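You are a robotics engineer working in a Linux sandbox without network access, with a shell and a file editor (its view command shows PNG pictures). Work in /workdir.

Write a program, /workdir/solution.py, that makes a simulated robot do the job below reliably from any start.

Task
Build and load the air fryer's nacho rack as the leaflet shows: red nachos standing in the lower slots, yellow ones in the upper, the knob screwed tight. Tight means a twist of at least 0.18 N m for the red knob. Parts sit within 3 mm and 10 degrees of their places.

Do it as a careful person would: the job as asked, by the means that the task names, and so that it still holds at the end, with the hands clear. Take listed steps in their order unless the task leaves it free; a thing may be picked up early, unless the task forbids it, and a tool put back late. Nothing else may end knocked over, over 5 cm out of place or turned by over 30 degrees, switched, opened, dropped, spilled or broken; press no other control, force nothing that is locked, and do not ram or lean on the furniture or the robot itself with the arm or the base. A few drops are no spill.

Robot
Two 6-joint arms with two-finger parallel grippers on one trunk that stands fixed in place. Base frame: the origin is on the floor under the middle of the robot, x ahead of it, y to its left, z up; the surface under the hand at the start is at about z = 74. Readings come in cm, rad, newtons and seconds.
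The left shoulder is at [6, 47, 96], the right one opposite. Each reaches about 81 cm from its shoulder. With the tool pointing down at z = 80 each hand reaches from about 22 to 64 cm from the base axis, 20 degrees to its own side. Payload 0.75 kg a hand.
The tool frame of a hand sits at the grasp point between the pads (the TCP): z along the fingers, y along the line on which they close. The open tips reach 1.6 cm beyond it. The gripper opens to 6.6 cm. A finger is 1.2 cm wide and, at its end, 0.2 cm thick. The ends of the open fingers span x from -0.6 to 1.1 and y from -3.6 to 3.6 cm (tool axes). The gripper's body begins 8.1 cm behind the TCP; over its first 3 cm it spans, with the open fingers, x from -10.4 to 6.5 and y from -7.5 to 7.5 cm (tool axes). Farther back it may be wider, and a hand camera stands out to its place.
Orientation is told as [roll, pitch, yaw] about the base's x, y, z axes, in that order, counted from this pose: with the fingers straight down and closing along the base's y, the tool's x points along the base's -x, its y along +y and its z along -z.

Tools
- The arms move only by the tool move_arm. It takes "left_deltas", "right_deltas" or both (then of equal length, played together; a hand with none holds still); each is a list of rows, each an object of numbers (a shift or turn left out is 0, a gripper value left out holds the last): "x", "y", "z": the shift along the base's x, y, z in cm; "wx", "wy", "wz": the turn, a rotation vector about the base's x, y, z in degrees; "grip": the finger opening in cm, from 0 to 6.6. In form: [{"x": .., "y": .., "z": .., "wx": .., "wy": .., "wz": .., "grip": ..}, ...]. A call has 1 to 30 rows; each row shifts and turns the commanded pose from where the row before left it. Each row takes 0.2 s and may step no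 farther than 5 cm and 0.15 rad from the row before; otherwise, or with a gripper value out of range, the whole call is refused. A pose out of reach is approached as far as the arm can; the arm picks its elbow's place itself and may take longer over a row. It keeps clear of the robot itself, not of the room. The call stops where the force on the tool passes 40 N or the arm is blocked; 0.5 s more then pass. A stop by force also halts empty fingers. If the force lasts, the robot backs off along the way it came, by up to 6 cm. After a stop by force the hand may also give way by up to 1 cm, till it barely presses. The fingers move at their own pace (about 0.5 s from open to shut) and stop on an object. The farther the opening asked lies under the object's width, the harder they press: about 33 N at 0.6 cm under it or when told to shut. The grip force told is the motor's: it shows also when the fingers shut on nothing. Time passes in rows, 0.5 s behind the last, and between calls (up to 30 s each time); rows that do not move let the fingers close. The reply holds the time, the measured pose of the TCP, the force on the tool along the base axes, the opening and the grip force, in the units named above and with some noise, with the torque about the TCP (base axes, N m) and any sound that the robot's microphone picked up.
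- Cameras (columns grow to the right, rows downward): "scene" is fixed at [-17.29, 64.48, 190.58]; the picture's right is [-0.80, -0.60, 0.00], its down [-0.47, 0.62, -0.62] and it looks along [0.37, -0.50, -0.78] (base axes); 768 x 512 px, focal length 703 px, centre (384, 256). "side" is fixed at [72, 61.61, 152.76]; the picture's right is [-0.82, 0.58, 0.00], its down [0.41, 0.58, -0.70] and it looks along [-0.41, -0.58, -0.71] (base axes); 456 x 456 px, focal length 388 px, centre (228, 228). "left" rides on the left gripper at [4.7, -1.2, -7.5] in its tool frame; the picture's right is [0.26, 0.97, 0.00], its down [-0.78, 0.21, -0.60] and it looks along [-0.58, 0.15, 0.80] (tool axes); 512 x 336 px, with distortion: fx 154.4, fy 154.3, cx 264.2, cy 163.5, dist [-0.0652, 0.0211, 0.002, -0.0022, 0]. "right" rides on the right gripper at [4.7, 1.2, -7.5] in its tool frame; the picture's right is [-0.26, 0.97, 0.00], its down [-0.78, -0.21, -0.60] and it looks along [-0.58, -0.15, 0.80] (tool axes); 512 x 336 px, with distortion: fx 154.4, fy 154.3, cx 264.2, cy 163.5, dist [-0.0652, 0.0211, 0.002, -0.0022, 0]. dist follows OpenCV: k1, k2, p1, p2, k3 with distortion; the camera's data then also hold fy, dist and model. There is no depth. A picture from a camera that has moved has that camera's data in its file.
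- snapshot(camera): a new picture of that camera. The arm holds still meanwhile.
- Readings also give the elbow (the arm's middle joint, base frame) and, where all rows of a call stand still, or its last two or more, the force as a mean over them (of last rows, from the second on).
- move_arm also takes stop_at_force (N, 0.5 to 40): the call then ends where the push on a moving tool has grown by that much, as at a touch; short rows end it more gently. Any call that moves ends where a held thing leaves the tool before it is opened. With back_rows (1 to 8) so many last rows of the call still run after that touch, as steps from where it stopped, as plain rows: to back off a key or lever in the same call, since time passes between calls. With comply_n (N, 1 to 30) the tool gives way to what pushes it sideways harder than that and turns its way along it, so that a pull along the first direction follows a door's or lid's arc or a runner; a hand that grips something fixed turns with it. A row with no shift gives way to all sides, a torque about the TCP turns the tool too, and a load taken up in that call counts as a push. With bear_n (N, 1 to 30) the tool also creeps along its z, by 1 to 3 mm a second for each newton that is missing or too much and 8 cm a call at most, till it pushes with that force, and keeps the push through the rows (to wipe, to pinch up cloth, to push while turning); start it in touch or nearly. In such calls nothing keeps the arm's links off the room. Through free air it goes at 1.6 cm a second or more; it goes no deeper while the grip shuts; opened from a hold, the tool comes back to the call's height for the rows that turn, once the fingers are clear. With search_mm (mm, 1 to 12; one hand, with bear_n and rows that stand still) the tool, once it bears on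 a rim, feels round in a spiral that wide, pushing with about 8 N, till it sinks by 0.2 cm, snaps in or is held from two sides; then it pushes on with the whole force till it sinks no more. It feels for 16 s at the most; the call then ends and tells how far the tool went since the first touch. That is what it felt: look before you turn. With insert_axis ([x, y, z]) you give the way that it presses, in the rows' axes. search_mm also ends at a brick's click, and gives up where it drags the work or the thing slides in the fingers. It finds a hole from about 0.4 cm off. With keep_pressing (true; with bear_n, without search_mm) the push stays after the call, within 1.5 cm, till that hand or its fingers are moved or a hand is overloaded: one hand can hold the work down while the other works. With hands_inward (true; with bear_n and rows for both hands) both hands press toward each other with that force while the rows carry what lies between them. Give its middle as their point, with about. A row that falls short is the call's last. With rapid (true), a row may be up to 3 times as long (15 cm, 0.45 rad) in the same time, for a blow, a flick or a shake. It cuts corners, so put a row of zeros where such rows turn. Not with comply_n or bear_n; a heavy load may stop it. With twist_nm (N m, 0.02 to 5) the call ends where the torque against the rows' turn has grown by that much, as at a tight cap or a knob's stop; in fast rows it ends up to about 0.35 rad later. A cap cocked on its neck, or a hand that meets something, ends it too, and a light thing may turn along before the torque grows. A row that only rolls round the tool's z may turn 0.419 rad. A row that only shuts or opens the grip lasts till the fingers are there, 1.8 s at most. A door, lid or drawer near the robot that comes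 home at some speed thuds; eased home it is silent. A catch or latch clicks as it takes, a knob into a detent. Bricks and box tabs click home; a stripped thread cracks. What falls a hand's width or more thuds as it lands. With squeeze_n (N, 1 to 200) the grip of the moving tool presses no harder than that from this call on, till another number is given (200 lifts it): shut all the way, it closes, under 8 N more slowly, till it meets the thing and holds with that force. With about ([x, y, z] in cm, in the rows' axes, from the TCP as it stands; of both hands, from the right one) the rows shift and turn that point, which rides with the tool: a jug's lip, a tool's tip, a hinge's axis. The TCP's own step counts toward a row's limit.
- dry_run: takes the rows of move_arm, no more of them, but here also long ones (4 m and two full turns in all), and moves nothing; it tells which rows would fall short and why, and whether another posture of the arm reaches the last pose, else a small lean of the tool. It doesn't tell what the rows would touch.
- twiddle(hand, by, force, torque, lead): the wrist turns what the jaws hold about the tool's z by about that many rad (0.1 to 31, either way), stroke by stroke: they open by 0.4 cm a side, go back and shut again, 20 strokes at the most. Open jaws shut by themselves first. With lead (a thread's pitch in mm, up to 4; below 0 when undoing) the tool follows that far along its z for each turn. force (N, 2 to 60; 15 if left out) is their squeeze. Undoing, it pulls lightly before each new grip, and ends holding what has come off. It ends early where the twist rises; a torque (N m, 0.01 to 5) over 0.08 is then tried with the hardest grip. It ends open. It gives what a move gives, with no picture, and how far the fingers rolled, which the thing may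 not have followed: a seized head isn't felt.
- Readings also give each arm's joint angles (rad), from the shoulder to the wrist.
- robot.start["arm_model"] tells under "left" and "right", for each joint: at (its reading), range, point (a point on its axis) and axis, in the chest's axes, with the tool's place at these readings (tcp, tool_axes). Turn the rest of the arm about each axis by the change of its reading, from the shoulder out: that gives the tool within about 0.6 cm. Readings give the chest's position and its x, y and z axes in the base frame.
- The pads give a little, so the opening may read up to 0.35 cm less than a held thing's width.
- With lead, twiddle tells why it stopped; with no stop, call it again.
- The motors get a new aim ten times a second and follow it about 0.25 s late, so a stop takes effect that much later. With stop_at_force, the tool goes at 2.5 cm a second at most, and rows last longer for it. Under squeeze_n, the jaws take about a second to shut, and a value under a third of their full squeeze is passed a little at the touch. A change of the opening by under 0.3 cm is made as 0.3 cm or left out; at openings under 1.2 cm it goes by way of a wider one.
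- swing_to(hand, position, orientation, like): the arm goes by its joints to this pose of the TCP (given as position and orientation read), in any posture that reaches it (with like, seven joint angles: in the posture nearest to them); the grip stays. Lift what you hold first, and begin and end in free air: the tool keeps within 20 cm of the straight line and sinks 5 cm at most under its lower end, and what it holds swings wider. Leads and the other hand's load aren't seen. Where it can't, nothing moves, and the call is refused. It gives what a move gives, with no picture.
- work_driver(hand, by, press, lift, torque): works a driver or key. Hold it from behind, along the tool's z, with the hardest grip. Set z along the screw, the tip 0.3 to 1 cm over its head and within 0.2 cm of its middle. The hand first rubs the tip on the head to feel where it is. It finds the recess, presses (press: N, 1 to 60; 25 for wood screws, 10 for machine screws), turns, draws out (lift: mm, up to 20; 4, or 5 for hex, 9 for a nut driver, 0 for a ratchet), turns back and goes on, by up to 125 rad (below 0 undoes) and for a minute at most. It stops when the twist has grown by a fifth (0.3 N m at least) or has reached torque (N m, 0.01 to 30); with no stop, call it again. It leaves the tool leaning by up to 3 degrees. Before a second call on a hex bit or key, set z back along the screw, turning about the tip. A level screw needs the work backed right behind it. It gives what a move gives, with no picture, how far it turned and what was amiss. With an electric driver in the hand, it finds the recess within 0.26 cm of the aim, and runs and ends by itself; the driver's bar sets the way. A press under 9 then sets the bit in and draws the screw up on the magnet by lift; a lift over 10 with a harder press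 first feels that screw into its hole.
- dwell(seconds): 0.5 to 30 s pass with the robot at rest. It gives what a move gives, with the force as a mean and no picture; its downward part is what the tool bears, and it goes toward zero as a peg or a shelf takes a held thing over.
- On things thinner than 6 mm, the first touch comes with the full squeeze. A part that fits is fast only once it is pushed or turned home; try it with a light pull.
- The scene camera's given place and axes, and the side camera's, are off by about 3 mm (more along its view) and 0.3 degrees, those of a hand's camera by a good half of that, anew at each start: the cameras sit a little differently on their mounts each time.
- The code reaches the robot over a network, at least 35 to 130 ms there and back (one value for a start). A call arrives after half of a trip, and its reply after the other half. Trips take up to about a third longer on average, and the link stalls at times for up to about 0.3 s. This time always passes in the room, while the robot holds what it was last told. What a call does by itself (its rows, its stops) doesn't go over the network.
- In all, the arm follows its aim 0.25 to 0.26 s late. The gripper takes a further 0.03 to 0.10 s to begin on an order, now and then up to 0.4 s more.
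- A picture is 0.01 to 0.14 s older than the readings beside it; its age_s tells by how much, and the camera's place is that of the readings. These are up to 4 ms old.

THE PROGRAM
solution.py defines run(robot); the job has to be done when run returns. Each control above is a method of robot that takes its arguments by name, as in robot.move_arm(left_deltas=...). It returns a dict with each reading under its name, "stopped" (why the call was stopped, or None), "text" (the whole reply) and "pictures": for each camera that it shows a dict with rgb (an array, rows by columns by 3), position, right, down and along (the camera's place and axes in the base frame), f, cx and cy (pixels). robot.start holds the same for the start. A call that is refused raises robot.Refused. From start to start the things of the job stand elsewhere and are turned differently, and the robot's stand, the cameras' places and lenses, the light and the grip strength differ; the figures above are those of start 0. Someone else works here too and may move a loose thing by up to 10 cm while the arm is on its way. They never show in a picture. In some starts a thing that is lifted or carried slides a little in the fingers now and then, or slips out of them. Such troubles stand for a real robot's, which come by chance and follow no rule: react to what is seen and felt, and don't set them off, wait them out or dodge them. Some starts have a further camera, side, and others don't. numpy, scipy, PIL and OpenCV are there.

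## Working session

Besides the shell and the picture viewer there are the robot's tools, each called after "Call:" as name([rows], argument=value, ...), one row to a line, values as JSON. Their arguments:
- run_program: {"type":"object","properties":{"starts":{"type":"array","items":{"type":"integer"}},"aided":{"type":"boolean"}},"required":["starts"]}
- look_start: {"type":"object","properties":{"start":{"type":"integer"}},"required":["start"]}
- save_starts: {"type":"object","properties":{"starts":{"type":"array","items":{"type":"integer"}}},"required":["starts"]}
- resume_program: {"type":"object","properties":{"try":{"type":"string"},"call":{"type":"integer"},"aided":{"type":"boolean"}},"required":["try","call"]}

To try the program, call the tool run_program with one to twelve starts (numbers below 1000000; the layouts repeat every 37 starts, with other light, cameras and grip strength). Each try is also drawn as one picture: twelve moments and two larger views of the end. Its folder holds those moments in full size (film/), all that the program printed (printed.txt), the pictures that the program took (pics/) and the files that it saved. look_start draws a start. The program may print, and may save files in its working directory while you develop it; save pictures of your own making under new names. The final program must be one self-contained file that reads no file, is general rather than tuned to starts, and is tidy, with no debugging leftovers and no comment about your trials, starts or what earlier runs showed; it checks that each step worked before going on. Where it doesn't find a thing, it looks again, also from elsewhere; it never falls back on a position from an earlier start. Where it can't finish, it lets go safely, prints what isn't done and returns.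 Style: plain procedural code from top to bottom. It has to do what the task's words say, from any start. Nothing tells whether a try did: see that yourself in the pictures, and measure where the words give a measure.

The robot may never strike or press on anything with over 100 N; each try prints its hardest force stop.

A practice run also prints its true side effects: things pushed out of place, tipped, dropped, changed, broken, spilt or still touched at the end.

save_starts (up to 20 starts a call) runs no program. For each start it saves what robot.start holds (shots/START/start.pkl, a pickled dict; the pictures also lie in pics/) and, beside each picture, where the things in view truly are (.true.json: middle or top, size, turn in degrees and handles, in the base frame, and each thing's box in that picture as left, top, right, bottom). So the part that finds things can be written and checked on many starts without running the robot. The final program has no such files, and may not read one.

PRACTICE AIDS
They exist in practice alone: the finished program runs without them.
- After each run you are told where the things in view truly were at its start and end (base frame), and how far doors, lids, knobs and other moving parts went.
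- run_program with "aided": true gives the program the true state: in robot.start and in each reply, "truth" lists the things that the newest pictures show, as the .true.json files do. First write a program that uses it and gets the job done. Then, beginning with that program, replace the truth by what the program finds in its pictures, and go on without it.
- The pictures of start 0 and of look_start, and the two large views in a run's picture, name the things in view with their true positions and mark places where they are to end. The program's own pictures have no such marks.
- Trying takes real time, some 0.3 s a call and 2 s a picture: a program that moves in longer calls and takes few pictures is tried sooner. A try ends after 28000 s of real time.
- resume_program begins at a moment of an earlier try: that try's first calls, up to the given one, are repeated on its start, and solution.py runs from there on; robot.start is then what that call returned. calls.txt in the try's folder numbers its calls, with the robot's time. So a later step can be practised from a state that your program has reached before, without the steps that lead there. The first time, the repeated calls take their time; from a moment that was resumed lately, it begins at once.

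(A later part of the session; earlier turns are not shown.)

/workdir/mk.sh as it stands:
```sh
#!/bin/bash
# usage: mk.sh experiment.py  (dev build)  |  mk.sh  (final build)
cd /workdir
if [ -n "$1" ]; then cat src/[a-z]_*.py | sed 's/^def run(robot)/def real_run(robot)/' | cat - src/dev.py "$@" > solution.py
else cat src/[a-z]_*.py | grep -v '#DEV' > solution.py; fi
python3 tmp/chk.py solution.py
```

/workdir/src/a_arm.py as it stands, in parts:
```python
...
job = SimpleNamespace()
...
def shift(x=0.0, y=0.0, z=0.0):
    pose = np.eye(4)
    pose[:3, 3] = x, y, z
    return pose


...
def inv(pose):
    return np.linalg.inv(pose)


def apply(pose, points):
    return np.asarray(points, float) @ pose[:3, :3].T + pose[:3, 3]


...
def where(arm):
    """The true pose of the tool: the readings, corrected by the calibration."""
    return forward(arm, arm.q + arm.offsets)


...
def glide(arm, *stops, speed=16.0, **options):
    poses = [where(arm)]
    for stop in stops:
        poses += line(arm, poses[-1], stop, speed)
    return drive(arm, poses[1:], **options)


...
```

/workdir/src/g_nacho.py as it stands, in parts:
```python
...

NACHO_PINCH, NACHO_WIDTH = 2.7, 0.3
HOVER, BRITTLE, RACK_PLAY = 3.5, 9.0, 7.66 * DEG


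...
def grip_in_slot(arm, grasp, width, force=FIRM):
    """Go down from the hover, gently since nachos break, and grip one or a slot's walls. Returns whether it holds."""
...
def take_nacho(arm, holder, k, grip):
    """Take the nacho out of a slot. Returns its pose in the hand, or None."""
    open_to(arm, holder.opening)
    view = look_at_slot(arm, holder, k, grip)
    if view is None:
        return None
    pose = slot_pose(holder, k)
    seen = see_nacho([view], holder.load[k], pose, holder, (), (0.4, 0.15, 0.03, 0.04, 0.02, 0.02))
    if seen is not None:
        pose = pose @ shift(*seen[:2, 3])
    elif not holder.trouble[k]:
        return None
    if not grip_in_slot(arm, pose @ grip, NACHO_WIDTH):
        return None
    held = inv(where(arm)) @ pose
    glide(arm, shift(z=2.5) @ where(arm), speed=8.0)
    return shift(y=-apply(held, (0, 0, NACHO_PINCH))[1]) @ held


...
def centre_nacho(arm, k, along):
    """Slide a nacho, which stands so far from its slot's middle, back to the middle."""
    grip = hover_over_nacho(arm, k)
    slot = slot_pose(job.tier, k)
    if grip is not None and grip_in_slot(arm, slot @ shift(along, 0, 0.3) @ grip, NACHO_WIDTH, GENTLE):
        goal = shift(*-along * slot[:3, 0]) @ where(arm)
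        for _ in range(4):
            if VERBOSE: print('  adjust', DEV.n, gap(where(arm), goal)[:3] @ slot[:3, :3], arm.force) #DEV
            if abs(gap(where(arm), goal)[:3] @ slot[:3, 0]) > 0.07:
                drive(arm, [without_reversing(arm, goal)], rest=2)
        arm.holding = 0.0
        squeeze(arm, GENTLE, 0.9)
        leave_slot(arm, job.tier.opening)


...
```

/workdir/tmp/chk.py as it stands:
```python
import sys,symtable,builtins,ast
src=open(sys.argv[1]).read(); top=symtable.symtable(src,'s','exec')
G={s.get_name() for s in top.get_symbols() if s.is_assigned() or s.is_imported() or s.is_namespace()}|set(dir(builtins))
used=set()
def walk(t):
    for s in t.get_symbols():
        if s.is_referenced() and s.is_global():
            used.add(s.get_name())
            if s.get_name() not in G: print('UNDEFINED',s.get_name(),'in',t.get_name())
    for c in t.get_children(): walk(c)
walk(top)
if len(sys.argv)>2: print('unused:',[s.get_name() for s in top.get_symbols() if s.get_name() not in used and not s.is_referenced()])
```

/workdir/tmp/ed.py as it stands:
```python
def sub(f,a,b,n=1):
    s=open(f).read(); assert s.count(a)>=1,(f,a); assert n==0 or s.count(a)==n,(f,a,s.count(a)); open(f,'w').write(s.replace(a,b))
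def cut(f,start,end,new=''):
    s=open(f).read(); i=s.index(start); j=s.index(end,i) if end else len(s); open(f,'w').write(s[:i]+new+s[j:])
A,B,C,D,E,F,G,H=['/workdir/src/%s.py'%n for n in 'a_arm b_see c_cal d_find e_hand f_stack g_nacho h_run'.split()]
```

```bash
cd /workdir; for r in 050 052 053 054; do echo $r; grep -ah 'SLID\|NOT IN\|DROPPED\|MISSED' runs/${r}_*/out.txt | cut -c1-60 | awk '{printf "%s; ", $0} END {print ""}'; done; python3 tmp/t38.py 052,053,054; for d in runs/054_*; do echo $d $(grep -ac 'nacho .* yellow rack' $d/out.txt) $(grep -ac 'nacho .* red rack' $d/out.txt) $(grep -a '^fix' $d/out.txt | tr '\n' ' '); done
```

```text
050
MISSED 1692 0.8 1.35 [-0.3 -0.2  0.7  0.1 -0.1 -0.3]; NOT IN 305 1.12; SLIDE 314 0.0; NOT IN 323 1.07; SLIDE 334 0.0; NOT IN 346 1.07; SLIDE 356 0.0; SLID 425 0.58; NOT IN 432 1.19; SLIDE 442 0.0; SLID 1120 0.45; DROPPED 62 0.88 [39.89 -4.72 82.87]; NOT IN 382 1.17; SLIDE 388 0.95; NOT IN 426 1.26; SLIDE 436 0.01; NOT IN 519 1.2; SLIDE 528 0.0; NOT IN 433 1.11; SLIDE 443 0.0; DROPPED 108 0.84 [42.5  -0.24 82.92]; NOT IN 447 1.96; SLIDE 457 0.0; MISSED 827 2.4 3.5 [-0.2  0.3 -0.6  0.1  0.2 -0.4]; NOT IN 1269 1.1; SLIDE 1273 1.45; NOT IN 1384 1.13; SLIDE 1393 0.0; MISSED 1433 0.3 2.4 [ 4.1  0.5 10.5  0.1 -0.9 -0.1]; NOT IN 439 1.18; SLIDE 448 0.0; NOT IN 1203 1.16; SLIDE 1212 0.0; DROPPED 106 0.9 [44.98  0.78 82.77]; MISSED 1013 2.65 2.96 [-1.3  0.1 -2.8 -0.1  0.3 -0.2]; MISSED 1403 0.3 3.01 [ 0.5  0.6  3.   0.2 -0.4 -0.1]; 
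052
NOT IN 1034 1.18; SLIDE 1042 0.0; NOT IN 1052 1.21; SLIDE 1062 0.0; NOT IN 1072 1.17; SLIDE 1080 0.0; MISSED 1056 0.3 2.4 [ 2.8  0.  24.1 -0.1 -0.1  0. ]; NOT IN 351 1.0; SLIDE 359 0.97; NOT IN 356 1.02; SLIDE 368 0.0; NOT IN 953 1.18; SLIDE 961 0.0; NOT IN 970 1.17; SLIDE 979 0.0; NOT IN 988 1.15; SLIDE 995 0.0; DROPPED 92 0.8 [42.37  6.59 82.6 ]; DROPPED 123 0.78 [46.18 -7.01 82.92]; NOT IN 487 1.08; SLIDE 497 0.0; NOT IN 1236 1.29; SLIDE 1244 0.07; NOT IN 1335 1.64; SLIDE 1343 0.46; NOT IN 489 1.17; SLIDE 499 0.0; DROPPED 64 0.81 [35.13  3.72 82.98]; DROPPED 157 0.81 [35.95 -1.6  83.04]; DROPPED 172 0.81 [36.1  -1.62 83.08]; DROPPED 137 0.9 [43.31  5.78 82.67]; DROPPED 153 0.78 [46.03 -2.21 82.69]; DROPPED 282 2.58 [53.98 24.39 89.76]; SLID 558 0.52; NOT IN 611 1.11; SLIDE 621 0.0; NOT IN 630 1.18; SLIDE 640 0.0; NOT IN 650 1.13; SLIDE 660 0.0; NOT IN 695 1.54; SLIDE 705 0.31; 
053
DROPPED 132 0.9 [52.91  7.85 83.19]; DROPPED 1141 0.33 [40.18  4.51 87.24]; MISSED 1487 0.8 1.32 [-1.  -0.2  0.9 -0.3  0.   0. ]; DROPPED 122 0.88 [48.27 -1.69 82.86]; DROPPED 141 0.78 [41.04 -0.06 82.99]; SLID 1428 0.48; NOT IN 1030 1.06; SLIDE 1039 0.07; NOT IN 849 1.14; SLIDE 859 0.0; NOT IN 921 1.22; SLIDE 930 0.04; NOT IN 991 1.18; SLIDE 1000 0.0; DROPPED 94 0.84 [46.42 -4.28 82.78]; DROPPED 109 0.78 [43.16 -4.71 82.83]; DROPPED 129 0.86 [55.94  7.62 83.03]; DROPPED 145 0.79 [44.54  7.88 83.1 ]; SLID 1401 0.69; 
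054
DROPPED 94 0.95 [40.86 -3.56 83.29]; DROPPED 142 2.4 [ 49.85 -29.26  89.26]; DROPPED 173 2.4 [ 49.96 -29.37  88.3 ]; DROPPED 122 0.95 [44.98 -6.68 82.99]; NOT IN 541 1.12; SLIDE 551 0.0; NOT IN 1225 1.18; SLIDE 1234 0.0; NOT IN 378 1.21; SLIDE 387 0.0; DROPPED 131 0.95 [54.65  7.69 83.  ]; DROPPED 147 0.95 [44.81  8.02 83.24]; NOT IN 442 1.12; SLIDE 453 0.0; DROPPED 721 2.4 [ 42.29 -12.51  89.63]; NOT IN 397 1.11; SLIDE 407 0.0; SLID 581 0.66; MISSED 95 2.4 3.55 [-2.7 -1.8 -4.4 -0.6  0.1 -0.1]; MISSED 129 2.4 3.55 [-3.5 -1.  -3.9 -0.7  0.4  0.8]; MISSED 493 0.3 3.0 [ 0.9  2.1  6.   0.3 -0.3 -0.3]; DROPPED 130 0.95 [56.77  7.54 82.96]; NOT IN 461 1.71; SLIDE 471 0.0; NOT IN 665 1.16; SLIDE 676 0.0; MISSED 1226 0.3 0.88 [-1.2  1.4 -3.6  0.3  0.3 -0.1]; SLID 1349 0.64; 
calls, radial, flips, pan moved
[29, 1, 3, np.int64(1)] squeeze<shut_on<take_nacho F3
[154, 1, 2, np.int64(3)] lower<sink<set_knob
[248, 0, 2, np.int64(1)] squeeze<shut_on<close_in F3
[9, 0, 2, np.int64(0)] squeeze<shut_on<turn_tier F3
[90, 1, 1, np.int64(1)] squeeze<shut_on<centre_nacho F3
[7, 0, 1, np.int64(3)] glide<slide_pan<bring_pan
[9, 0, 1, np.int64(0)] open_to<leave_slot<turn_tier
[8, 0, 0, np.int64(0)] squeeze<shut_on<close_in F200
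[495, 0, 0, np.int64(3)] lower<sink<
[30, 0, 0, np.int64(2)] glide<let_go<try_on_post
[16, 0, 0, np.int64(1)] ease<sink<set_knob
[270, 0, 0, np.int64(0)] squeeze<turn_knob<screw_knob F200
[540, 0, 0, np.int64(5)] bear<turn_knob<screw_knob
[540, 0, 0, np.int64(2)] roll<turn_knob<screw_knob
[270, 0, 0, np.int64(0)] squeeze<turn_knob<screw_knob F3
[29, 0, 0, np.int64(0)] squeeze<shut_on<take_nacho F200
[90, 0, 0, np.int64(0)] squeeze<centre_nacho F3
[34, 0, 0, np.int64(0)] squeeze<right_nacho F3
squeeze<shut_on<centre_nacho F3 [[0.11, 0.16, 0.23], [2.3, 15.85, 33.9]]
squeeze<shut_on<take_nacho F200 [[0.11, 0.15, 0.33], [2.7, 18.5, 33.6]]
squeeze<right_nacho F3 [[0.59, 0.66, 0.84], [0.0, 0.05, 0.1]]
squeeze<centre_nacho F3 [[0.8, 0.9, 1.01], [0.0, 0.1, 0.3]]
squeeze<shut_on<take_nacho F3 [[0.12, 0.18, 0.33], [2.3, 10.1, 32.6]]
runs/054_start101 1 0 fix [0, 4, 6] [7] fix [] [] fix [1, 3, 5, 6] [] fix [] []
runs/054_start112 0 0 fix [0, 2] [6] fix [2] [1] fix [] [1] fix [] [] fix [0] [] fix [] []
runs/054_start123 2 2 fix [1, 6] [4, 6] fix [] [] fix [0, 2, 6] [2] fix [] []
runs/054_start134 0 0 fix [1, 2, 3] [] fix [5] [0, 5, 6, 7] fix [] [0, 6, 7] fix [] [] fix [1, 2, 3, 4, 5] [] fix [0, 3] [] fix [] []
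runs/054_start145 0 0 fix [3, 4] [0, 4] fix [] [2, 3, 6] fix [] [3] fix [] [] fix [] []
runs/054_start156 0 0 fix [0] [1, 4] fix [] [1, 4] fix [] [] fix [0, 4] [] fix [] []
runs/054_start16 2 2 fix [0, 3, 5, 7] [0, 1, 2, 4] fix [0, 4] [1] fix [6] [] fix [] [] fix [0, 1, 2, 6, 7] [6] fix [] []
runs/054_start167 1 1 fix [1] [2, 4, 5, 6] fix [4] [2, 4, 5, 6] fix [] [0, 7] fix [] [] fix [3, 7] [] fix [3] [] fix [] [3] fix [3] [] fix [3] [] fix [] []
runs/054_start178 1 1 fix [4, 6] [6] fix [] [0, 1] fix [] [] fix [4] [] fix [] []
runs/054_start189 0 0 fix [0] [] fix [] [0] fix [] [] fix [0] [] fix [4] [] fix [4] [] fix [2] [] fix [] []
runs/054_start200 1 0 fix [0, 4, 5] [] fix [0, 4] [1] fix [] [6] fix [] [] fix [4, 5] [] fix [1] [] fix [0, 3] [2] fix [1, 3] [] fix [] []
runs/054_start90 2 2 fix [6] [] fix [] [7] fix [] [] fix [3] [6] fix [6] [6] fix [] []
```

```bash
cd /workdir; cp -r src tmp/src_ctx13; python3 - <<'E'
import sys; sys.path.insert(0,'tmp')
from ed import *
sub(G,'NACHO_PINCH, NACHO_WIDTH = 2.7, 0.3\n','NACHO_PINCH, NACHO_WIDTH = 2.7, 0.3\nBY_THE_TIP = 1.0  # so much higher, a nacho tips toward the fingers as they shut and does not jolt its rack\n')
sub(G,'''    if not grip_in_slot(arm, pose @ grip, NACHO_WIDTH):
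        return None
    held = inv(where(arm)) @ pose
    glide(arm, shift(z=2.5) @ where(arm), speed=8.0)
    return shift(y=-apply(held, (0, 0, NACHO_PINCH))[1]) @ held
''','''    higher = BY_THE_TIP if holder is job.tier else 0.0
    if not grip_in_slot(arm, pose @ shift(z=higher) @ grip, NACHO_WIDTH):
        return None
    held = inv(where(arm)) @ pose
    glide(arm, shift(z=2.5) @ where(arm), speed=8.0)
    return shift(y=-apply(held, (0, 0, NACHO_PINCH + higher))[1]) @ held
''')
sub(G,'slot @ shift(along, 0, 0.3) @ grip','slot @ shift(along, 0, BY_THE_TIP) @ grip')
E
./mk.sh tmp/full.py; cat tmp/full.py
```

```text
def experiment(robot):
    global VERBOSE
    VERBOSE = True
    try: real_run(robot)
    except Exception:
        import traceback; print('! CRASH', DEV.n); print(traceback.format_exc())
```

Call:
run_program(starts=[234,238,241,252,249,237,245,226,222,229,231,255], aided=true)

```text
start 234: the program ran to its end; ended at 1847 s after 1292 calls; force stops 0; side effects: none; picture: runs/056_start234/film.png
truly, at the start (base frame, cm): black drip pan middle [52.0, -8.0, 79.1], turned -90.0 degrees; round slotted rack middle [44.2, 11.7, 75.0], turned -79.0 degrees; round slotted rack middle [41.9, -28.0, 75.0], turned -87.0 degrees; black riser middle [35.3, -9.2, 75.8], turned -7.0 degrees; red chilli nacho middle [33.8, 33.3, 77.5], turned -105.0 degrees; red chilli nacho middle [39.8, 31.7, 77.5], turned -105.0 degrees; red chilli nacho middle [42.8, 30.8, 77.5], turned -105.0 degrees; red chilli nacho middle [51.8, 28.4, 77.5], turned -105.0 degrees; red chilli nacho middle [42.1, -46.5, 77.5], turned -82.0 degrees; red chilli nacho middle [51.3, -45.1, 77.5], turned -82.0 degrees; red chilli nacho middle [54.4, -44.7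, 77.5], turned -82.0 degrees; red chilli nacho middle [60.5, -43.7, 77.5], turned -82.0 degrees; yellow corn nacho middle [36.8, 32.5, 77.5], turned -105.0 degrees; yellow corn nacho middle [45.8, 30.0, 77.5], turned -105.0 degrees; yellow corn nacho middle [48.8, 29.2, 77.5], turned -105.0 degrees; yellow corn nacho middle [54.8, 27.5, 77.5], turned -105.0 degrees
truly, at the end (base frame, cm): black drip pan middle [37.3, -5.9, 79.1], turned -100.0 degrees; round slotted rack middle [37.3, -5.8, 81.8], turned -100.0 degrees; round slotted rack middle [37.3, -5.9, 76.1], turned -100.0 degrees; black riser middle [37.3, -5.9, 79.0], turned -21.0 degrees; red chilli nacho middle [32.9, -8.9, 77.7], turned 35.0 degrees; red chilli nacho middle [38.2, -0.7, 77.7], turned -100.0 degrees; red chilli nacho middle [32.0, -5.0, 77.7], turned -10.0 degrees; red chilli nacho middle [34.5, -1.4, 77.7], turned -55.0 degrees; red chilli nacho middle [36.4, -10.9, 77.7], turned 80.0 degrees; red chilli nacho middle [41.5, -2.9, 77.7], turned 35.0 degrees; red chilli nacho middle [42.4, -6.5, 77.7], turned -10.0 degrees; red chilli nacho middle [40.5, -9.9, 77.7], turned 125.0 degrees; yellow corn nacho middle [32.9, -8.8, 83.4], turned -146.0 degrees; yellow corn nacho middle [38.1, -0.7, 83.4], turned -100.0 degrees; yellow corn nacho middle [31.9, -4.9, 83.4], turned -10.0 degrees; yellow corn nacho middle [34.3, -1.3, 83.4], turned -55.0 degrees
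STOPPED 957 stopped in row 18 (right hand): the torque grew by the amount asked; t

start 238: the program ran to its end; ended at 2301 s after 1525 calls; force stops 0; side effects: none; picture: runs/056_start238/film.png
truly, at the start (base frame, cm): black drip pan middle [62.0, 7.0, 79.1], turned -90.0 degrees; round slotted rack middle [53.3, 28.4, 75.0], turned -91.0 degrees; round slotted rack middle [53.2, -13.1, 75.0], turned -85.0 degrees; black riser middle [49.5, 2.2, 75.8], turned 97.0 degrees; red chilli nacho middle [59.9, 46.0, 77.5], turned -102.0 degrees; red chilli nacho middle [62.9, 45.3, 77.5], turned -102.0 degrees; red chilli nacho middle [72.0, 43.3, 77.5], turned -102.0 degrees; red chilli nacho middle [49.8, -31.1, 77.5], turned -83.0 degrees; red chilli nacho middle [59.1, -30.0, 77.5], turned -83.0 degrees; red chilli nacho middle [62.1, -29.6, 77.5], turned -83.0 degrees; red chilli nacho middle [68.3, -28.9, 77.5], turned -83.0 degrees; yellow corn nacho middle [65.9, 44.6, 77.5], turned -102.0 degrees; yellow corn nacho middle [69.0, 43.9, 77.5], turned -102.0 degrees; yellow corn nacho middle [75.0, 42.6, 77.5], turned -102.0 degrees; yellow corn nacho middle [46.8, -31.5, 77.5], turned -83.0 degrees; yellow corn nacho middle [52.9, -30.8, 77.5], turned -83.0 degrees
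truly, at the end (base frame, cm): black drip pan middle [45.4, 7.5, 79.1], turned -97.0 degrees; round slotted rack middle [45.3, 7.5, 76.1], turned -98.0 degrees; round slotted rack middle [45.4, 7.6, 81.8], turned -97.0 degrees; black riser middle [45.4, 7.6, 79.0], turned 111.0 degrees; red chilli nacho middle [48.4, 3.5, 77.7], turned 127.0 degrees; red chilli nacho middle [50.4, 6.9, 77.7], turned 174.0 degrees; red chilli nacho middle [41.9, 11.5, 77.7], turned 127.0 degrees; red chilli nacho middle [44.9, 2.1, 77.7], turned -98.0 degrees; red chilli nacho middle [40.1, 7.9, 77.7], turned 172.0 degrees; red chilli nacho middle [41.2, 4.0, 77.7], turned -143.0 degrees; yellow corn nacho middle [49.5, 10.9, 83.4], turned -143.0 degrees; yellow corn nacho middle [48.7, 3.5, 83.4], turned 128.0 degrees; yellow corn nacho middle [50.7, 6.9, 83.4], turned 173.0 degrees; yellow corn nacho middle [42.0, 11.8, 83.4], turned 128.0 degrees; yellow corn nacho middle [41.1, 4.3, 83.4], turned -142.0 degrees; yellow corn nacho middle [44.6, 2.3, 83.4], turned -97.0 degrees
STOPPED 1001 stopped in row 1 (left hand): the held thing left the tool; the comman
STOPPED 1051 stopped in row 14 (left hand): the torque grew by the amount asked; th

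start 241: the program ran to its end; ended at 1786 s after 1282 calls; force stops 0; side effects: none; picture: runs/056_start241/film.png
truly, at the start (base frame, cm): black drip pan middle [52.0, 7.0, 79.1], turned -90.0 degrees; round slotted rack middle [44.7, 26.8, 75.0], turned -77.0 degrees; round slotted rack middle [43.3, -12.7, 75.0], turned -85.0 degrees; black riser middle [39.5, 9.6, 75.8], turned -28.0 degrees; red chilli nacho middle [33.4, 43.7, 77.5], turned -86.0 degrees; red chilli nacho middle [39.6, 44.2, 77.5], turned -86.0 degrees; red chilli nacho middle [42.7, 44.4, 77.5], turned -86.0 degrees; red chilli nacho middle [51.9, 45.1, 77.5], turned -86.0 degrees; red chilli nacho middle [45.3, -31.9, 77.5], turned -83.0 degrees; red chilli nacho middle [54.5, -30.7, 77.5], turned -83.0 degrees; red chilli nacho middle [57.6, -30.3, 77.5], turned -83.0 degrees; red chilli nacho middle [63.7, -29.5, 77.5], turned -83.0 degrees; yellow corn nacho middle [36.5, 43.9, 77.5], turned -86.0 degrees; yellow corn nacho middle [45.8, 44.6, 77.5], turned -86.0 degrees; yellow corn nacho middle [48.9, 44.9, 77.5], turned -86.0 degrees; yellow corn nacho middle [55.0, 45.3, 77.5], turned -86.0 degrees
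truly, at the end (base frame, cm): black drip pan middle [37.1, 5.4, 79.1], turned -88.0 degrees; round slotted rack middle [37.2, 5.4, 76.1], turned -88.0 degrees; round slotted rack middle [37.1, 5.4, 81.8], turned -88.0 degrees; black riser middle [37.2, 5.4, 79.0], turned -17.0 degrees; red chilli nacho middle [33.3, 9.1, 77.7], turned -43.0 degrees; red chilli nacho middle [37.1, 10.6, 77.7], turned -88.0 degrees; red chilli nacho middle [42.5, 5.5, 77.7], turned 2.0 degrees; red chilli nacho middle [40.8, 9.2, 77.7], turned -133.0 degrees; red chilli nacho middle [41.0, 1.7, 77.7], turned -43.0 degrees; red chilli nacho middle [37.3, 0.1, 77.7], turned -88.0 degrees; red chilli nacho middle [31.8, 5.2, 77.7], turned -179.0 degrees; red chilli nacho middle [33.5, 1.5, 77.7], turned -133.0 degrees; yellow corn nacho middle [33.2, 8.9, 83.4], turned -43.0 degrees; yellow corn nacho middle [37.0, 10.6, 83.4], turned -88.0 degrees; yellow corn nacho middle [42.5, 5.6, 83.4], turned 2.0 degrees; yellow corn nacho middle [40.7, 9.1, 83.4], turned -133.0 degrees
STOPPED 960 stopped in row 15 (left hand): the torque grew by the amount asked; th

start 252: the program ran to its end; ended at 1761 s after 1207 calls; force stops 0; side effects: none; picture: runs/056_start252/film.png
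truly, at the start (base frame, cm): black drip pan middle [47.0, 7.0, 79.1], turned -90.0 degrees; round slotted rack middle [38.0, 27.3, 75.0], turned -74.0 degrees; round slotted rack middle [37.2, -12.0, 75.0], turned -88.0 degrees; black riser middle [32.2, 6.0, 75.8], turned 144.0 degrees; red chilli nacho middle [37.4, 45.0, 77.5], turned -80.0 degrees; red chilli nacho middle [43.5, 46.1, 77.5], turned -80.0 degrees; red chilli nacho middle [46.6, 46.6, 77.5], turned -80.0 degrees; red chilli nacho middle [55.8, 48.3, 77.5], turned -80.0 degrees; red chilli nacho middle [32.4, -30.7, 77.5], turned -84.0 degrees; red chilli nacho middle [41.7, -29.6, 77.5], turned -84.0 degrees; red chilli nacho middle [44.7, -29.3, 77.5], turned -84.0 degrees; red chilli nacho middle [50.9, -28.6, 77.5], turned -84.0 degrees; yellow corn nacho middle [40.5, 45.6, 77.5], turned -80.0 degrees; yellow corn nacho middle [49.6, 47.2, 77.5], turned -80.0 degrees; yellow corn nacho middle [52.7, 47.7, 77.5], turned -80.0 degrees; yellow corn nacho middle [58.8, 48.8, 77.5], turned -80.0 degrees
truly, at the end (base frame, cm): black drip pan middle [32.6, 6.2, 79.1], turned -87.0 degrees; round slotted rack middle [32.6, 6.3, 76.1], turned -88.0 degrees; round slotted rack middle [32.6, 6.2, 81.8], turned -87.0 degrees; black riser middle [32.6, 6.3, 79.0], turned 154.0 degrees; red chilli nacho middle [28.7, 9.9, 77.7], turned -43.0 degrees; red chilli nacho middle [32.4, 11.6, 77.7], turned -88.0 degrees; red chilli nacho middle [37.9, 6.4, 77.7], turned 2.0 degrees; red chilli nacho middle [36.2, 10.1, 77.7], turned -133.0 degrees; red chilli nacho middle [29.0, 2.3, 77.7], turned -133.0 degrees; red chilli nacho middle [32.8, 1.1, 77.7], turned -87.0 degrees; red chilli nacho middle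 [27.4, 6.1, 77.7], turned -177.0 degrees; red chilli nacho middle [36.5, 2.7, 77.7], turned -43.0 degrees; yellow corn nacho middle [28.7, 9.9, 83.4], turned -42.0 degrees; yellow corn nacho middle [32.4, 11.6, 83.4], turned -88.0 degrees; yellow corn nacho middle [38.0, 6.5, 83.4], turned 2.0 degrees; yellow corn nacho middle [36.2, 10.1, 83.4], turned -132.0 degrees
STOPPED 896 stopped in row 17 (left hand): the torque grew by the amount asked; th

start 249: the program ran to its end; ended at 2025 s after 1390 calls; force stops 0; side effects: none; picture: runs/056_start249/film.png
truly, at the start (base frame, cm): black drip pan middle [52.0, -8.0, 79.1], turned -90.0 degrees; round slotted rack middle [48.7, 15.1, 75.0], turned -89.0 degrees; round slotted rack middle [49.4, -29.5, 75.0], turned -84.0 degrees; black riser middle [64.5, -7.2, 75.8], turned -119.0 degrees; red chilli nacho middle [44.5, 32.0, 77.5], turned -91.0 degrees; red chilli nacho middle [50.7, 31.9, 77.5], turned -91.0 degrees; red chilli nacho middle [53.8, 31.9, 77.5], turned -91.0 degrees; red chilli nacho middle [63.1, 31.7, 77.5], turned -91.0 degrees; red chilli nacho middle [51.1, -46.9, 77.5], turned -88.0 degrees; red chilli nacho middle [60.4, -46.6, 77.5], turned -88.0 degrees; red chilli nacho middle [63.5, -46.6, 77.5], turned -88.0 degrees; red chilli nacho middle [69.7, -46.4, 77.5], turned -88.0 degrees; yellow corn nacho middle [47.6, 32.0, 77.5], turned -91.0 degrees; yellow corn nacho middle [56.9, 31.8, 77.5], turned -91.0 degrees; yellow corn nacho middle [60.0, 31.8, 77.5], turned -91.0 degrees; yellow corn nacho middle [66.2, 31.7, 77.5], turned -91.0 degrees
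truly, at the end (base frame, cm): black drip pan middle [37.5, -3.0, 79.1], turned -88.0 degrees; round slotted rack middle [37.5, -2.9, 81.8], turned -88.0 degrees; round slotted rack middle [37.5, -2.9, 76.1], turned -88.0 degrees; black riser middle [37.5, -3.0, 79.0], turned -118.0 degrees; red chilli nacho middle [33.9, -6.8, 77.7], turned -134.0 degrees; red chilli nacho middle [37.4, 2.2, 77.7], turned -88.0 degrees; red chilli nacho middle [32.1, -3.1, 77.7], turned 2.0 degrees; red chilli nacho middle [33.7, 0.7, 77.7], turned -43.0 degrees; red chilli nacho middle [37.8, -8.2, 77.7], turned 92.0 degrees; red chilli nacho middle [41.4, -6.5, 77.7], turned 135.0 degrees; red chilli nacho middle [43.0, -2.7, 77.7], turned 2.0 degrees; red chilli nacho middle [41.1, 1.0, 77.7], turned 46.0 degrees; yellow corn nacho middle [33.8, -6.8, 83.4], turned -133.0 degrees; yellow corn nacho middle [37.2, 2.3, 83.4], turned -88.0 degrees; yellow corn nacho middle [32.1, -3.1, 83.4], turned 2.0 degrees; yellow corn nacho middle [33.5, 0.7, 83.4], turned -43.0 degrees
STOPPED 96 stopped in row 15 (right hand): the held thing left the tool; the comm
DROPPED 96 0.95 [43.71 -4.69 83.18]
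STOPPED 894 stopped in row 1 (right hand): the held thing left the tool; the comma
STOPPED 984 stopped in row 30 (right hand): the torque grew by the amount asked; t

start 237: the program ran to its end; ended at 2003 s after 1431 calls; force stops 0; side effects: none; picture: runs/056_start237/film.png
truly, at the start (base frame, cm): black drip pan middle [49.4, -7.6, 79.1], turned -88.0 degrees; round slotted rack middle [51.2, 12.8, 75.0], turned -81.0 degrees; round slotted rack middle [46.5, -27.9, 75.0], turned -84.0 degrees; black riser middle [29.7, 10.2, 75.8], turned 94.0 degrees; red chilli nacho middle [30.9, 31.9, 77.5], turned -100.0 degrees; red chilli nacho middle [37.0, 30.8, 77.5], turned -100.0 degrees; red chilli nacho middle [40.1, 30.3, 77.5], turned -100.0 degrees; red chilli nacho middle [49.2, 28.7, 77.5], turned -100.0 degrees; red chilli nacho middle [38.4, -44.4, 77.5], turned -97.0 degrees; red chilli nacho middle [47.6, -45.5, 77.5], turned -97.0 degrees; red chilli nacho middle [50.7, -45.9, 77.5], turned -97.0 degrees; red chilli nacho middle [56.9, -46.6, 77.5], turned -97.0 degrees; yellow corn nacho middle [34.0, 31.4, 77.5], turned -100.0 degrees; yellow corn nacho middle [43.1, 29.7, 77.5], turned -100.0 degrees; yellow corn nacho middle [46.2, 29.2, 77.5], turned -100.0 degrees; yellow corn nacho middle [52.3, 28.1, 77.5], turned -100.0 degrees
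truly, at the end (base frame, cm): black drip pan middle [36.9, -2.8, 79.1], turned -88.0 degrees; round slotted rack middle [36.8, -2.9, 81.8], turned -87.0 degrees; round slotted rack middle [36.8, -2.9, 76.1], turned -87.0 degrees; black riser middle [36.8, -2.9, 79.0], turned 98.0 degrees; red chilli nacho middle [33.0, 0.6, 77.7], turned -42.0 degrees; red chilli nacho middle [36.6, 2.4, 77.7], turned -87.0 degrees; red chilli nacho middle [31.5, -3.2, 77.7], turned 2.0 degrees; red chilli nacho middle [40.3, 1.1, 77.7], turned -132.0 degrees; red chilli nacho middle [33.3, -6.8, 77.7], turned -132.0 degrees; red chilli nacho middle [37.1, -8.2, 77.7], turned -87.0 degrees; red chilli nacho middle [40.6, -6.3, 77.7], turned -42.0 degrees; red chilli nacho middle [42.1, -2.5, 77.7], turned -176.0 degrees; yellow corn nacho middle [33.2, -6.8, 83.4], turned -132.0 degrees; yellow corn nacho middle [36.5, 2.4, 83.4], turned -88.0 degrees; yellow corn nacho middle [31.6, -3.0, 83.4], turned 3.0 degrees; yellow corn nacho middle [32.9, 0.8, 83.4], turned -42.0 degrees
STOPPED 1132 stopped in row 15 (right hand): the torque grew by the amount asked; t

start 245: the program ran to its end; ended at 1749 s after 1249 calls; force stops 0; side effects: none; picture: runs/056_start245/film.png
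truly, at the start (base frame, cm): black drip pan middle [47.0, 7.0, 79.1], turned -90.0 degrees; round slotted rack middle [42.0, 28.7, 75.0], turned -78.0 degrees; round slotted rack middle [47.4, -14.2, 75.0], turned 0.0 degrees; black riser middle [32.7, 4.5, 75.8], turned -58.0 degrees; red chilli nacho middle [36.1, 46.3, 77.5], turned -93.0 degrees; red chilli nacho middle [42.3, 46.0, 77.5], turned -93.0 degrees; red chilli nacho middle [45.4, 45.8, 77.5], turned -93.0 degrees; red chilli nacho middle [54.7, 45.4, 77.5], turned -93.0 degrees; red chilli nacho middle [35.2, -29.6, 77.5], turned -86.0 degrees; red chilli nacho middle [44.5, -29.0, 77.5], turned -86.0 degrees; red chilli nacho middle [47.6, -28.8, 77.5], turned -86.0 degrees; red chilli nacho middle [53.8, -28.4, 77.5], turned -86.0 degrees; yellow corn nacho middle [39.2, 46.1, 77.5], turned -93.0 degrees; yellow corn nacho middle [48.5, 45.7, 77.5], turned -93.0 degrees; yellow corn nacho middle [51.6, 45.5, 77.5], turned -93.0 degrees; yellow corn nacho middle [57.8, 45.2, 77.5], turned -93.0 degrees
truly, at the end (base frame, cm): black drip pan middle [33.2, 0.1, 79.1], turned -90.0 degrees; round slotted rack middle [33.3, 0.0, 81.8], turned -90.0 degrees; round slotted rack middle [33.3, 0.0, 76.1], turned -1.0 degrees; black riser middle [33.3, 0.0, 79.0], turned -57.0 degrees; red chilli nacho middle [37.0, 3.6, 77.7], turned 45.0 degrees; red chilli nacho middle [29.6, -3.6, 77.7], turned -136.0 degrees; red chilli nacho middle [33.1, -5.3, 77.7], turned -91.0 degrees; red chilli nacho middle [36.9, -3.8, 77.7], turned -46.0 degrees; red chilli nacho middle [38.6, -0.1, 77.7], turned 180.0 degrees; yellow corn nacho middle [29.5, 3.8, 83.4], turned 135.0 degrees; yellow corn nacho middle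 [33.2, 5.3, 83.4], turned 90.0 degrees; yellow corn nacho middle [28.1, -0.1, 83.4], turned -180.0 degrees; yellow corn nacho middle [29.6, -3.8, 83.4], turned 45.0 degrees; yellow corn nacho middle [33.4, -5.1, 83.4], turned -89.0 degrees; yellow corn nacho middle [37.0, -3.8, 83.4], turned -45.0 degrees; yellow corn nacho middle [38.7, 0.0, 83.4], turned -179.0 degrees
STOPPED 899 stopped in row 19 (right hand): the torque grew by the amount asked; t
STOPPED 906 stopped in row 1 (right hand): the held thing left the tool; the comma

start 226: the program ran to its end; ended at 1749 s after 1210 calls; force stops 0; side effects: none; picture: runs/056_start226/film.png
truly, at the start (base frame, cm): black drip pan middle [42.0, 12.0, 79.1], turned -90.0 degrees; round slotted rack middle [35.7, 31.7, 75.0], turned -84.0 degrees; round slotted rack middle [32.6, -7.8, 75.0], turned -92.0 degrees; black riser middle [55.8, 3.3, 75.8], turned -78.0 degrees; red chilli nacho middle [30.0, 47.6, 77.5], turned -80.0 degrees; red chilli nacho middle [36.1, 48.6, 77.5], turned -80.0 degrees; red chilli nacho middle [39.1, 49.1, 77.5], turned -80.0 degrees; red chilli nacho middle [48.3, 50.7, 77.5], turned -80.0 degrees; red chilli nacho middle [40.7, -25.6, 77.5], turned -83.0 degrees; red chilli nacho middle [49.9, -24.5, 77.5], turned -83.0 degrees; red chilli nacho middle [53.0, -24.1, 77.5], turned -83.0 degrees; red chilli nacho middle [59.1, -23.3, 77.5], turned -83.0 degrees; yellow corn nacho middle [33.0, 48.1, 77.5], turned -80.0 degrees; yellow corn nacho middle [42.2, 49.7, 77.5], turned -80.0 degrees; yellow corn nacho middle [45.3, 50.2, 77.5], turned -80.0 degrees; yellow corn nacho middle [51.4, 51.3, 77.5], turned -80.0 degrees
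truly, at the end (base frame, cm): black drip pan middle [29.9, 2.4, 79.1], turned -88.0 degrees; round slotted rack middle [29.9, 2.4, 81.8], turned -88.0 degrees; round slotted rack middle [29.9, 2.4, 76.1], turned -87.0 degrees; black riser middle [29.9, 2.4, 79.0], turned -106.0 degrees; red chilli nacho middle [33.9, -1.2, 77.7], turned -42.0 degrees; red chilli nacho middle [26.0, 6.0, 77.7], turned -42.0 degrees; red chilli nacho middle [30.2, -2.7, 77.7], turned -88.0 degrees; red chilli nacho middle [29.7, 7.7, 77.7], turned -87.0 degrees; red chilli nacho middle [26.4, -1.4, 77.7], turned -133.0 degrees; red chilli nacho middle [24.7, 2.2, 77.7], turned -178.0 degrees; red chilli nacho middle [35.2, 2.6, 77.7], turned -177.0 degrees; red chilli nacho middle [33.4, 6.2, 77.7], turned -132.0 degrees; yellow corn nacho middle [33.9, -1.1, 83.4], turned -43.0 degrees; yellow corn nacho middle [26.0, 6.0, 83.4], turned -43.0 degrees; yellow corn nacho middle [30.1, -2.8, 83.4], turned -88.0 degrees; yellow corn nacho middle [29.8, 7.7, 83.4], turned -88.0 degrees
STOPPED 920 stopped in row 18 (right hand): the torque grew by the amount asked; t

start 222: the program ran to its end; ended at 1620 s after 1131 calls; force stops 0; side effects: none; picture: runs/056_start222/film.png
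truly, at the start (base frame, cm): black drip pan middle [47.0, -3.0, 79.1], turned -90.0 degrees; round slotted rack middle [45.4, 17.8, 75.0], turned -90.0 degrees; round slotted rack middle [46.2, -24.8, 75.0], turned 82.0 degrees; black riser middle [29.5, -22.1, 75.8], turned -97.0 degrees; red chilli nacho middle [28.4, 35.7, 77.5], turned -88.0 degrees; red chilli nacho middle [34.6, 35.9, 77.5], turned -88.0 degrees; red chilli nacho middle [37.7, 36.0, 77.5], turned -88.0 degrees; red chilli nacho middle [47.0, 36.4, 77.5], turned -88.0 degrees; red chilli nacho middle [40.3, -40.7, 77.5], turned -92.0 degrees; red chilli nacho middle [49.6, -40.9, 77.5], turned -92.0 degrees; red chilli nacho middle [52.7, -41.0, 77.5], turned -92.0 degrees; red chilli nacho middle [58.9, -41.2, 77.5], turned -92.0 degrees; yellow corn nacho middle [31.5, 35.8, 77.5], turned -88.0 degrees; yellow corn nacho middle [40.8, 36.2, 77.5], turned -88.0 degrees; yellow corn nacho middle [43.9, 36.3, 77.5], turned -88.0 degrees; yellow corn nacho middle [50.1, 36.5, 77.5], turned -88.0 degrees
truly, at the end (base frame, cm): black drip pan middle [34.3, -1.0, 79.1], turned -89.0 degrees; round slotted rack middle [34.4, -0.9, 81.8], turned -89.0 degrees; round slotted rack middle [34.3, -0.9, 76.1], turned 91.0 degrees; red chilli nacho middle [30.5, 2.7, 77.7], turned -44.0 degrees; red chilli nacho middle [34.2, 4.3, 77.7], turned -89.0 degrees; red chilli nacho middle [29.1, -1.0, 77.7], turned 1.0 degrees; red chilli nacho middle [30.7, -4.7, 77.7], turned -133.0 degrees; red chilli nacho middle [34.7, -6.2, 77.7], turned -89.0 degrees; red chilli nacho middle [39.5, -0.5, 77.7], turned -179.0 degrees; red chilli nacho middle [38.3, -4.3, 77.7], turned -44.0 degrees; red chilli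 nacho middle [38.0, 2.9, 77.7], turned -134.0 degrees; yellow corn nacho middle [30.5, 2.7, 83.4], turned -43.0 degrees; yellow corn nacho middle [34.3, 4.4, 83.4], turned -89.0 degrees; yellow corn nacho middle [28.9, -1.1, 83.4], turned 1.0 degrees; yellow corn nacho middle [38.1, 2.8, 83.4], turned -134.0 degrees; yellow corn nacho middle [30.7, -4.7, 83.4], turned -134.0 degrees
STOPPED 863 stopped in row 15 (right hand): the torque grew by the amount asked; t

start 229: the program ran to its end; ended at 1710 s after 1254 calls; force stops 0; side effects: none; picture: runs/056_start229/film.png
truly, at the start (base frame, cm): black drip pan middle [52.0, 2.0, 79.1], turned -90.0 degrees; round slotted rack middle [42.1, 22.0, 75.0], turned -76.0 degrees; round slotted rack middle [44.4, -17.3, 75.0], turned -82.0 degrees; black riser middle [67.4, -13.4, 75.8], turned -149.0 degrees; red chilli nacho middle [34.7, 38.8, 77.5], turned -89.0 degrees; red chilli nacho middle [40.9, 38.9, 77.5], turned -89.0 degrees; red chilli nacho middle [44.0, 39.0, 77.5], turned -89.0 degrees; red chilli nacho middle [53.3, 39.2, 77.5], turned -89.0 degrees; red chilli nacho middle [35.3, -34.0, 77.5], turned -89.0 degrees; red chilli nacho middle [44.6, -33.7, 77.5], turned -89.0 degrees; red chilli nacho middle [47.7, -33.7, 77.5], turned -89.0 degrees; red chilli nacho middle [53.9, -33.5, 77.5], turned -89.0 degrees; yellow corn nacho middle [37.8, 38.8, 77.5], turned -89.0 degrees; yellow corn nacho middle [47.1, 39.0, 77.5], turned -89.0 degrees; yellow corn nacho middle [50.2, 39.1, 77.5], turned -89.0 degrees; yellow corn nacho middle [56.4, 39.2, 77.5], turned -89.0 degrees
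truly, at the end (base frame, cm): black drip pan middle [35.6, -1.0, 79.1], turned -85.0 degrees; round slotted rack middle [35.7, -1.0, 81.8], turned -85.0 degrees; round slotted rack middle [35.7, -1.0, 76.1], turned -86.0 degrees; black riser middle [35.6, -1.1, 79.0], turned -103.0 degrees; red chilli nacho middle [31.6, 2.5, 77.7], turned -41.0 degrees; red chilli nacho middle [35.3, 4.1, 77.7], turned -86.0 degrees; red chilli nacho middle [30.5, -1.5, 77.7], turned 4.0 degrees; red chilli nacho middle [39.1, 2.9, 77.7], turned -131.0 degrees; red chilli nacho middle [32.3, -5.0, 77.7], turned -129.0 degrees; red chilli nacho middle [36.0, -6.2, 77.7], turned -86.0 degrees; red chilli nacho middle [39.7, -4.5, 77.7], turned -41.0 degrees; red chilli nacho middle [40.8, -0.7, 77.7], turned -176.0 degrees; yellow corn nacho middle [31.8, 2.4, 83.4], turned -40.0 degrees; yellow corn nacho middle [35.3, 4.3, 83.4], turned -85.0 degrees; yellow corn nacho middle [30.3, -1.5, 83.4], turned 5.0 degrees; yellow corn nacho middle [39.2, 3.0, 83.4], turned -130.0 degrees
STOPPED 98 stopped in row 13 (left hand): the held thing left the tool; the comma
DROPPED 98 0.95 [44.04  0.96 82.96]
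STOPPED 1001 stopped in row 18 (right hand): the torque grew by the amount asked; t

start 231: the program ran to its end; ended at 1691 s after 1209 calls; force stops 0; side effects: none; picture: runs/056_start231/film.png
truly, at the start (base frame, cm): black drip pan middle [52.0, 2.0, 79.1], turned -90.0 degrees; round slotted rack middle [41.9, 22.8, 75.0], turned -83.0 degrees; round slotted rack middle [45.7, -19.4, 75.0], turned -72.0 degrees; black riser middle [60.4, 16.8, 75.8], turned -33.0 degrees; red chilli nacho middle [42.9, 39.9, 77.5], turned -85.0 degrees; red chilli nacho middle [49.1, 40.4, 77.5], turned -85.0 degrees; red chilli nacho middle [52.2, 40.6, 77.5], turned -85.0 degrees; red chilli nacho middle [61.5, 41.4, 77.5], turned -85.0 degrees; red chilli nacho middle [38.3, -36.4, 77.5], turned -92.0 degrees; red chilli nacho middle [47.5, -36.6, 77.5], turned -92.0 degrees; red chilli nacho middle [50.6, -36.7, 77.5], turned -92.0 degrees; red chilli nacho middle [56.8, -36.9, 77.5], turned -92.0 degrees; yellow corn nacho middle [46.0, 40.2, 77.5], turned -85.0 degrees; yellow corn nacho middle [55.3, 40.9, 77.5], turned -85.0 degrees; yellow corn nacho middle [58.4, 41.1, 77.5], turned -85.0 degrees; yellow corn nacho middle [64.5, 41.6, 77.5], turned -85.0 degrees
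truly, at the end (base frame, cm): black drip pan middle [37.8, 1.5, 79.1], turned -91.0 degrees; round slotted rack middle [37.7, 1.5, 76.1], turned -92.0 degrees; round slotted rack middle [37.7, 1.5, 81.8], turned -92.0 degrees; black riser middle [37.7, 1.5, 79.0], turned -75.0 degrees; red chilli nacho middle [34.2, 5.3, 77.7], turned -47.0 degrees; red chilli nacho middle [37.9, 6.7, 77.7], turned -91.0 degrees; red chilli nacho middle [41.7, 5.2, 77.7], turned -136.0 degrees; red chilli nacho middle [43.2, 1.3, 77.7], turned -2.0 degrees; red chilli nacho middle [33.8, -2.2, 77.7], turned -137.0 degrees; red chilli nacho middle [37.5, -3.9, 77.7], turned -92.0 degrees; red chilli nacho middle [32.5, 1.7, 77.7], turned 178.0 degrees; red chilli nacho middle [41.4, -2.4, 77.7], turned -47.0 degrees; yellow corn nacho middle [38.0, 6.9, 83.4], turned -92.0 degrees; yellow corn nacho middle [41.6, 5.1, 83.4], turned -136.0 degrees; yellow corn nacho middle [43.1, 1.5, 83.4], turned -2.0 degrees; yellow corn nacho middle [41.4, -2.3, 83.4], turned -47.0 degrees
STOPPED 908 stopped in row 17 (left hand): the torque grew by the amount asked; th

start 255: the program ran to its end; ended at 1648 s after 1176 calls; force stops 0; side effects: none; picture: runs/056_start255/film.png
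truly, at the start (base frame, cm): black drip pan middle [47.0, -3.0, 79.1], turned -90.0 degrees; round slotted rack middle [39.0, 19.4, 75.0], turned -90.0 degrees; round slotted rack middle [38.4, -23.5, 75.0], turned -81.0 degrees; black riser middle [34.6, -3.3, 75.8], turned 86.0 degrees; red chilli nacho middle [33.2, 36.8, 77.5], turned -92.0 degrees; red chilli nacho middle [39.4, 36.5, 77.5], turned -92.0 degrees; red chilli nacho middle [42.5, 36.4, 77.5], turned -92.0 degrees; red chilli nacho middle [51.8, 36.1, 77.5], turned -92.0 degrees; red chilli nacho middle [36.9, -38.7, 77.5], turned -93.0 degrees; red chilli nacho middle [46.2, -39.2, 77.5], turned -93.0 degrees; red chilli nacho middle [49.3, -39.4, 77.5], turned -93.0 degrees; red chilli nacho middle [55.4, -39.7, 77.5], turned -93.0 degrees; yellow corn nacho middle [36.3, 36.7, 77.5], turned -92.0 degrees; yellow corn nacho middle [45.6, 36.3, 77.5], turned -92.0 degrees; yellow corn nacho middle [48.7, 36.2, 77.5], turned -92.0 degrees; yellow corn nacho middle [54.9, 36.0, 77.5], turned -92.0 degrees
truly, at the end (base frame, cm): black drip pan middle [35.7, -2.5, 79.1], turned -95.0 degrees; round slotted rack middle [35.7, -2.5, 81.8], turned -95.0 degrees; round slotted rack middle [35.7, -2.4, 76.1], turned -95.0 degrees; black riser middle [35.7, -2.4, 79.0], turned 100.0 degrees; red chilli nacho middle [32.2, 1.6, 77.7], turned -50.0 degrees; red chilli nacho middle [35.8, 2.9, 77.7], turned -95.0 degrees; red chilli nacho middle [30.4, -2.0, 77.7], turned -5.0 degrees; red chilli nacho middle [39.7, 1.0, 77.7], turned -142.0 degrees; red chilli nacho middle [31.7, -5.9, 77.7], turned -140.0 degrees; red chilli nacho middle [35.3, -7.7, 77.7], turned -95.0 degrees; red chilli nacho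 middle [40.9, -2.8, 77.7], turned 175.0 degrees; red chilli nacho middle [39.2, -6.5, 77.7], turned -50.0 degrees; yellow corn nacho middle [31.6, -5.8, 83.4], turned -140.0 degrees; yellow corn nacho middle [36.1, 2.8, 83.4], turned -95.0 degrees; yellow corn nacho middle [30.3, -2.0, 83.4], turned -4.0 degrees; yellow corn nacho middle [32.3, 1.5, 83.4], turned -50.0 degrees
STOPPED 893 stopped in row 1 (right hand): the held thing left the tool; the comma
STOPPED 925 stopped in row 16 (right hand): the torque grew by the amount asked; t
```

```bash
cd /workdir; python3 tmp/judge.py 056; python3 tmp/t38.py 056 | head -14; grep -aH 'UNFIN\|CRASH\|Not done\|POSTURE' runs/056_*/out.txt | head; for d in runs/056_*; do echo $d $(grep -a 'stand within\|bears' $d/out.txt | grep -o '[0-9.]* mm\|[0-9] of them\|[0-9.]* N m' | tr '\n' ';') $(grep -a 'SLID\|NOT IN\|MISSED' $d/out.txt | cut -c1-22| tr '\n' ';'); done
```

```text
start222 12 worst 0.34 {'r0': [0.02, 0.31, 0.0, 9.0], 'r2': [-0.08, 0.31, 0.0, 9.0], 'r1': [-0.05, 0.34, 0.0, 9.0]} |5| 
      702 +r0+r2+r1 squeeze<shut_on<close_in<take_part<set_knob<screw_knob |6| |7|
start226 12 worst 0.19 {} |5| |6| |7|
start229 12 worst 0.20 {} |5| |6| |7|
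start231 12 worst 0.21 {} |5| |6| |7|
start234 12 worst 0.38 {'r5': [-0.0, -0.29, 0.0, 9.0], 'r2': [-0.16, 0.3, 0.0, 9.0], 'r1': [-0.18, 0.34, 0.0, 9.0]} 
      780 +r6+r5+r2+r1 open_to<let_go<try_on_post<put_on_post<real_run<experiment 
      781 -r6 glide<let_go<try_on_post<put_on_post |5| |6| |7|
start237 12 worst 0.20 {} |5| |6| |7|
start238 14 worst 3.11 {'r7': [0.09, 0.32, 0.0, 9.0], 'r0': [0.11, 0.35, 0.0, 9.0], 'r5': [-0.05, 0.31, 0.0, 9.0], 'r6': [-0.08, 0.33, 0.0, 9.0], 'y7': [0.18, 0.03, 3.1, 0.0]} |5| 
      939 +r5+r0+r6+r7 roll<turn_knob<screw_knob<real_run<experiment |6| |7|
start241 12 worst 0.18 {} |5| |6| |7|
start245 12 worst 0.22 {} |5| |6| |7|
start249 12 worst 0.21 {} |5| |6| |7|
start252 12 worst 0.16 {} |5| |6| |7|
start255 12 worst 0.36 {'r4': [0.0, 0.36, 0.0, 9.0]} |5| 
      784 +r4 bear<turn_knob<screw_knob<real_run<experiment |6| |7|
calls, radial, flips, pan moved
[12, 0, 1, np.int64(1)] open_to<let_go<try_on_post
[12, 0, 1, np.int64(1)] glide<let_go<try_on_post
[216, 0, 1, np.int64(2)] bear<turn_knob<screw_knob
[216, 0, 1, np.int64(2)] roll<turn_knob<screw_knob
[1, 1, 0, np.int64(0)] open_to<let_go<slide_pan
[205, 0, 0, np.int64(1)] lower<sink<
[5, 0, 0, np.int64(1)] wiggle<sink<set_knob
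[108, 0, 0, np.int64(0)] squeeze<turn_knob<screw_knob F200
[108, 0, 0, np.int64(0)] squeeze<turn_knob<screw_knob F3
[98, 0, 0, np.int64(0)] squeeze<shut_on<close_in F3
[34, 0, 0, np.int64(0)] squeeze<shut_on<centre_nacho F3
[34, 0, 0, np.int64(0)] squeeze<centre_nacho F3
[3, 0, 0, np.int64(0)] squeeze<shut_on<turn_tier F3
runs/056_start222 1.2 mm;0 of them;0.33 N m;1.1 mm;0 of them;
runs/056_start226 1.3 mm;0 of them;0.27 N m;0.9 mm;0 of them;
runs/056_start229 1.5 mm;0 of them;0.27 N m;1.2 mm;0 of them;
runs/056_start231 1.4 mm;0 of them;0.31 N m;1.1 mm;0 of them;
runs/056_start234 1.1 mm;0 of them;0.32 N m;1.4 mm;0 of them; NOT IN 358 1.72;SLIDE 367 0.0;NOT IN 430 1.11;SLIDE 439 0.0;
runs/056_start237 1.4 mm;0 of them;0.34 N m;1.1 mm;0 of them;
runs/056_start238 1.0 mm;0 of them;0.26 N m;1.3 mm;0 of them; NOT IN 498 1.04;SLIDE 508 0.0;SLID 544 0.68;MISSED 1104 0.3 0.87 [;MISSED 1441 0.3 3.04 [;
runs/056_start241 1.0 mm;0 of them;0.28 N m;1.0 mm;0 of them; MISSED 730 2.4 3.56 [-;
runs/056_start245 1.4 mm;0 of them;0.30 N m;1.1 mm;0 of them;
runs/056_start249 1.0 mm;0 of them;0.34 N m;1.3 mm;0 of them;
runs/056_start252 0.7 mm;0 of them;0.26 N m;0.8 mm;0 of them; SLID 370 0.5;SLID 1010 0.5;
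runs/056_start255 1.0 mm;0 of them;0.32 N m;0.9 mm;0 of them; NOT IN 508 1.05;SLIDE 518 0.0;
```

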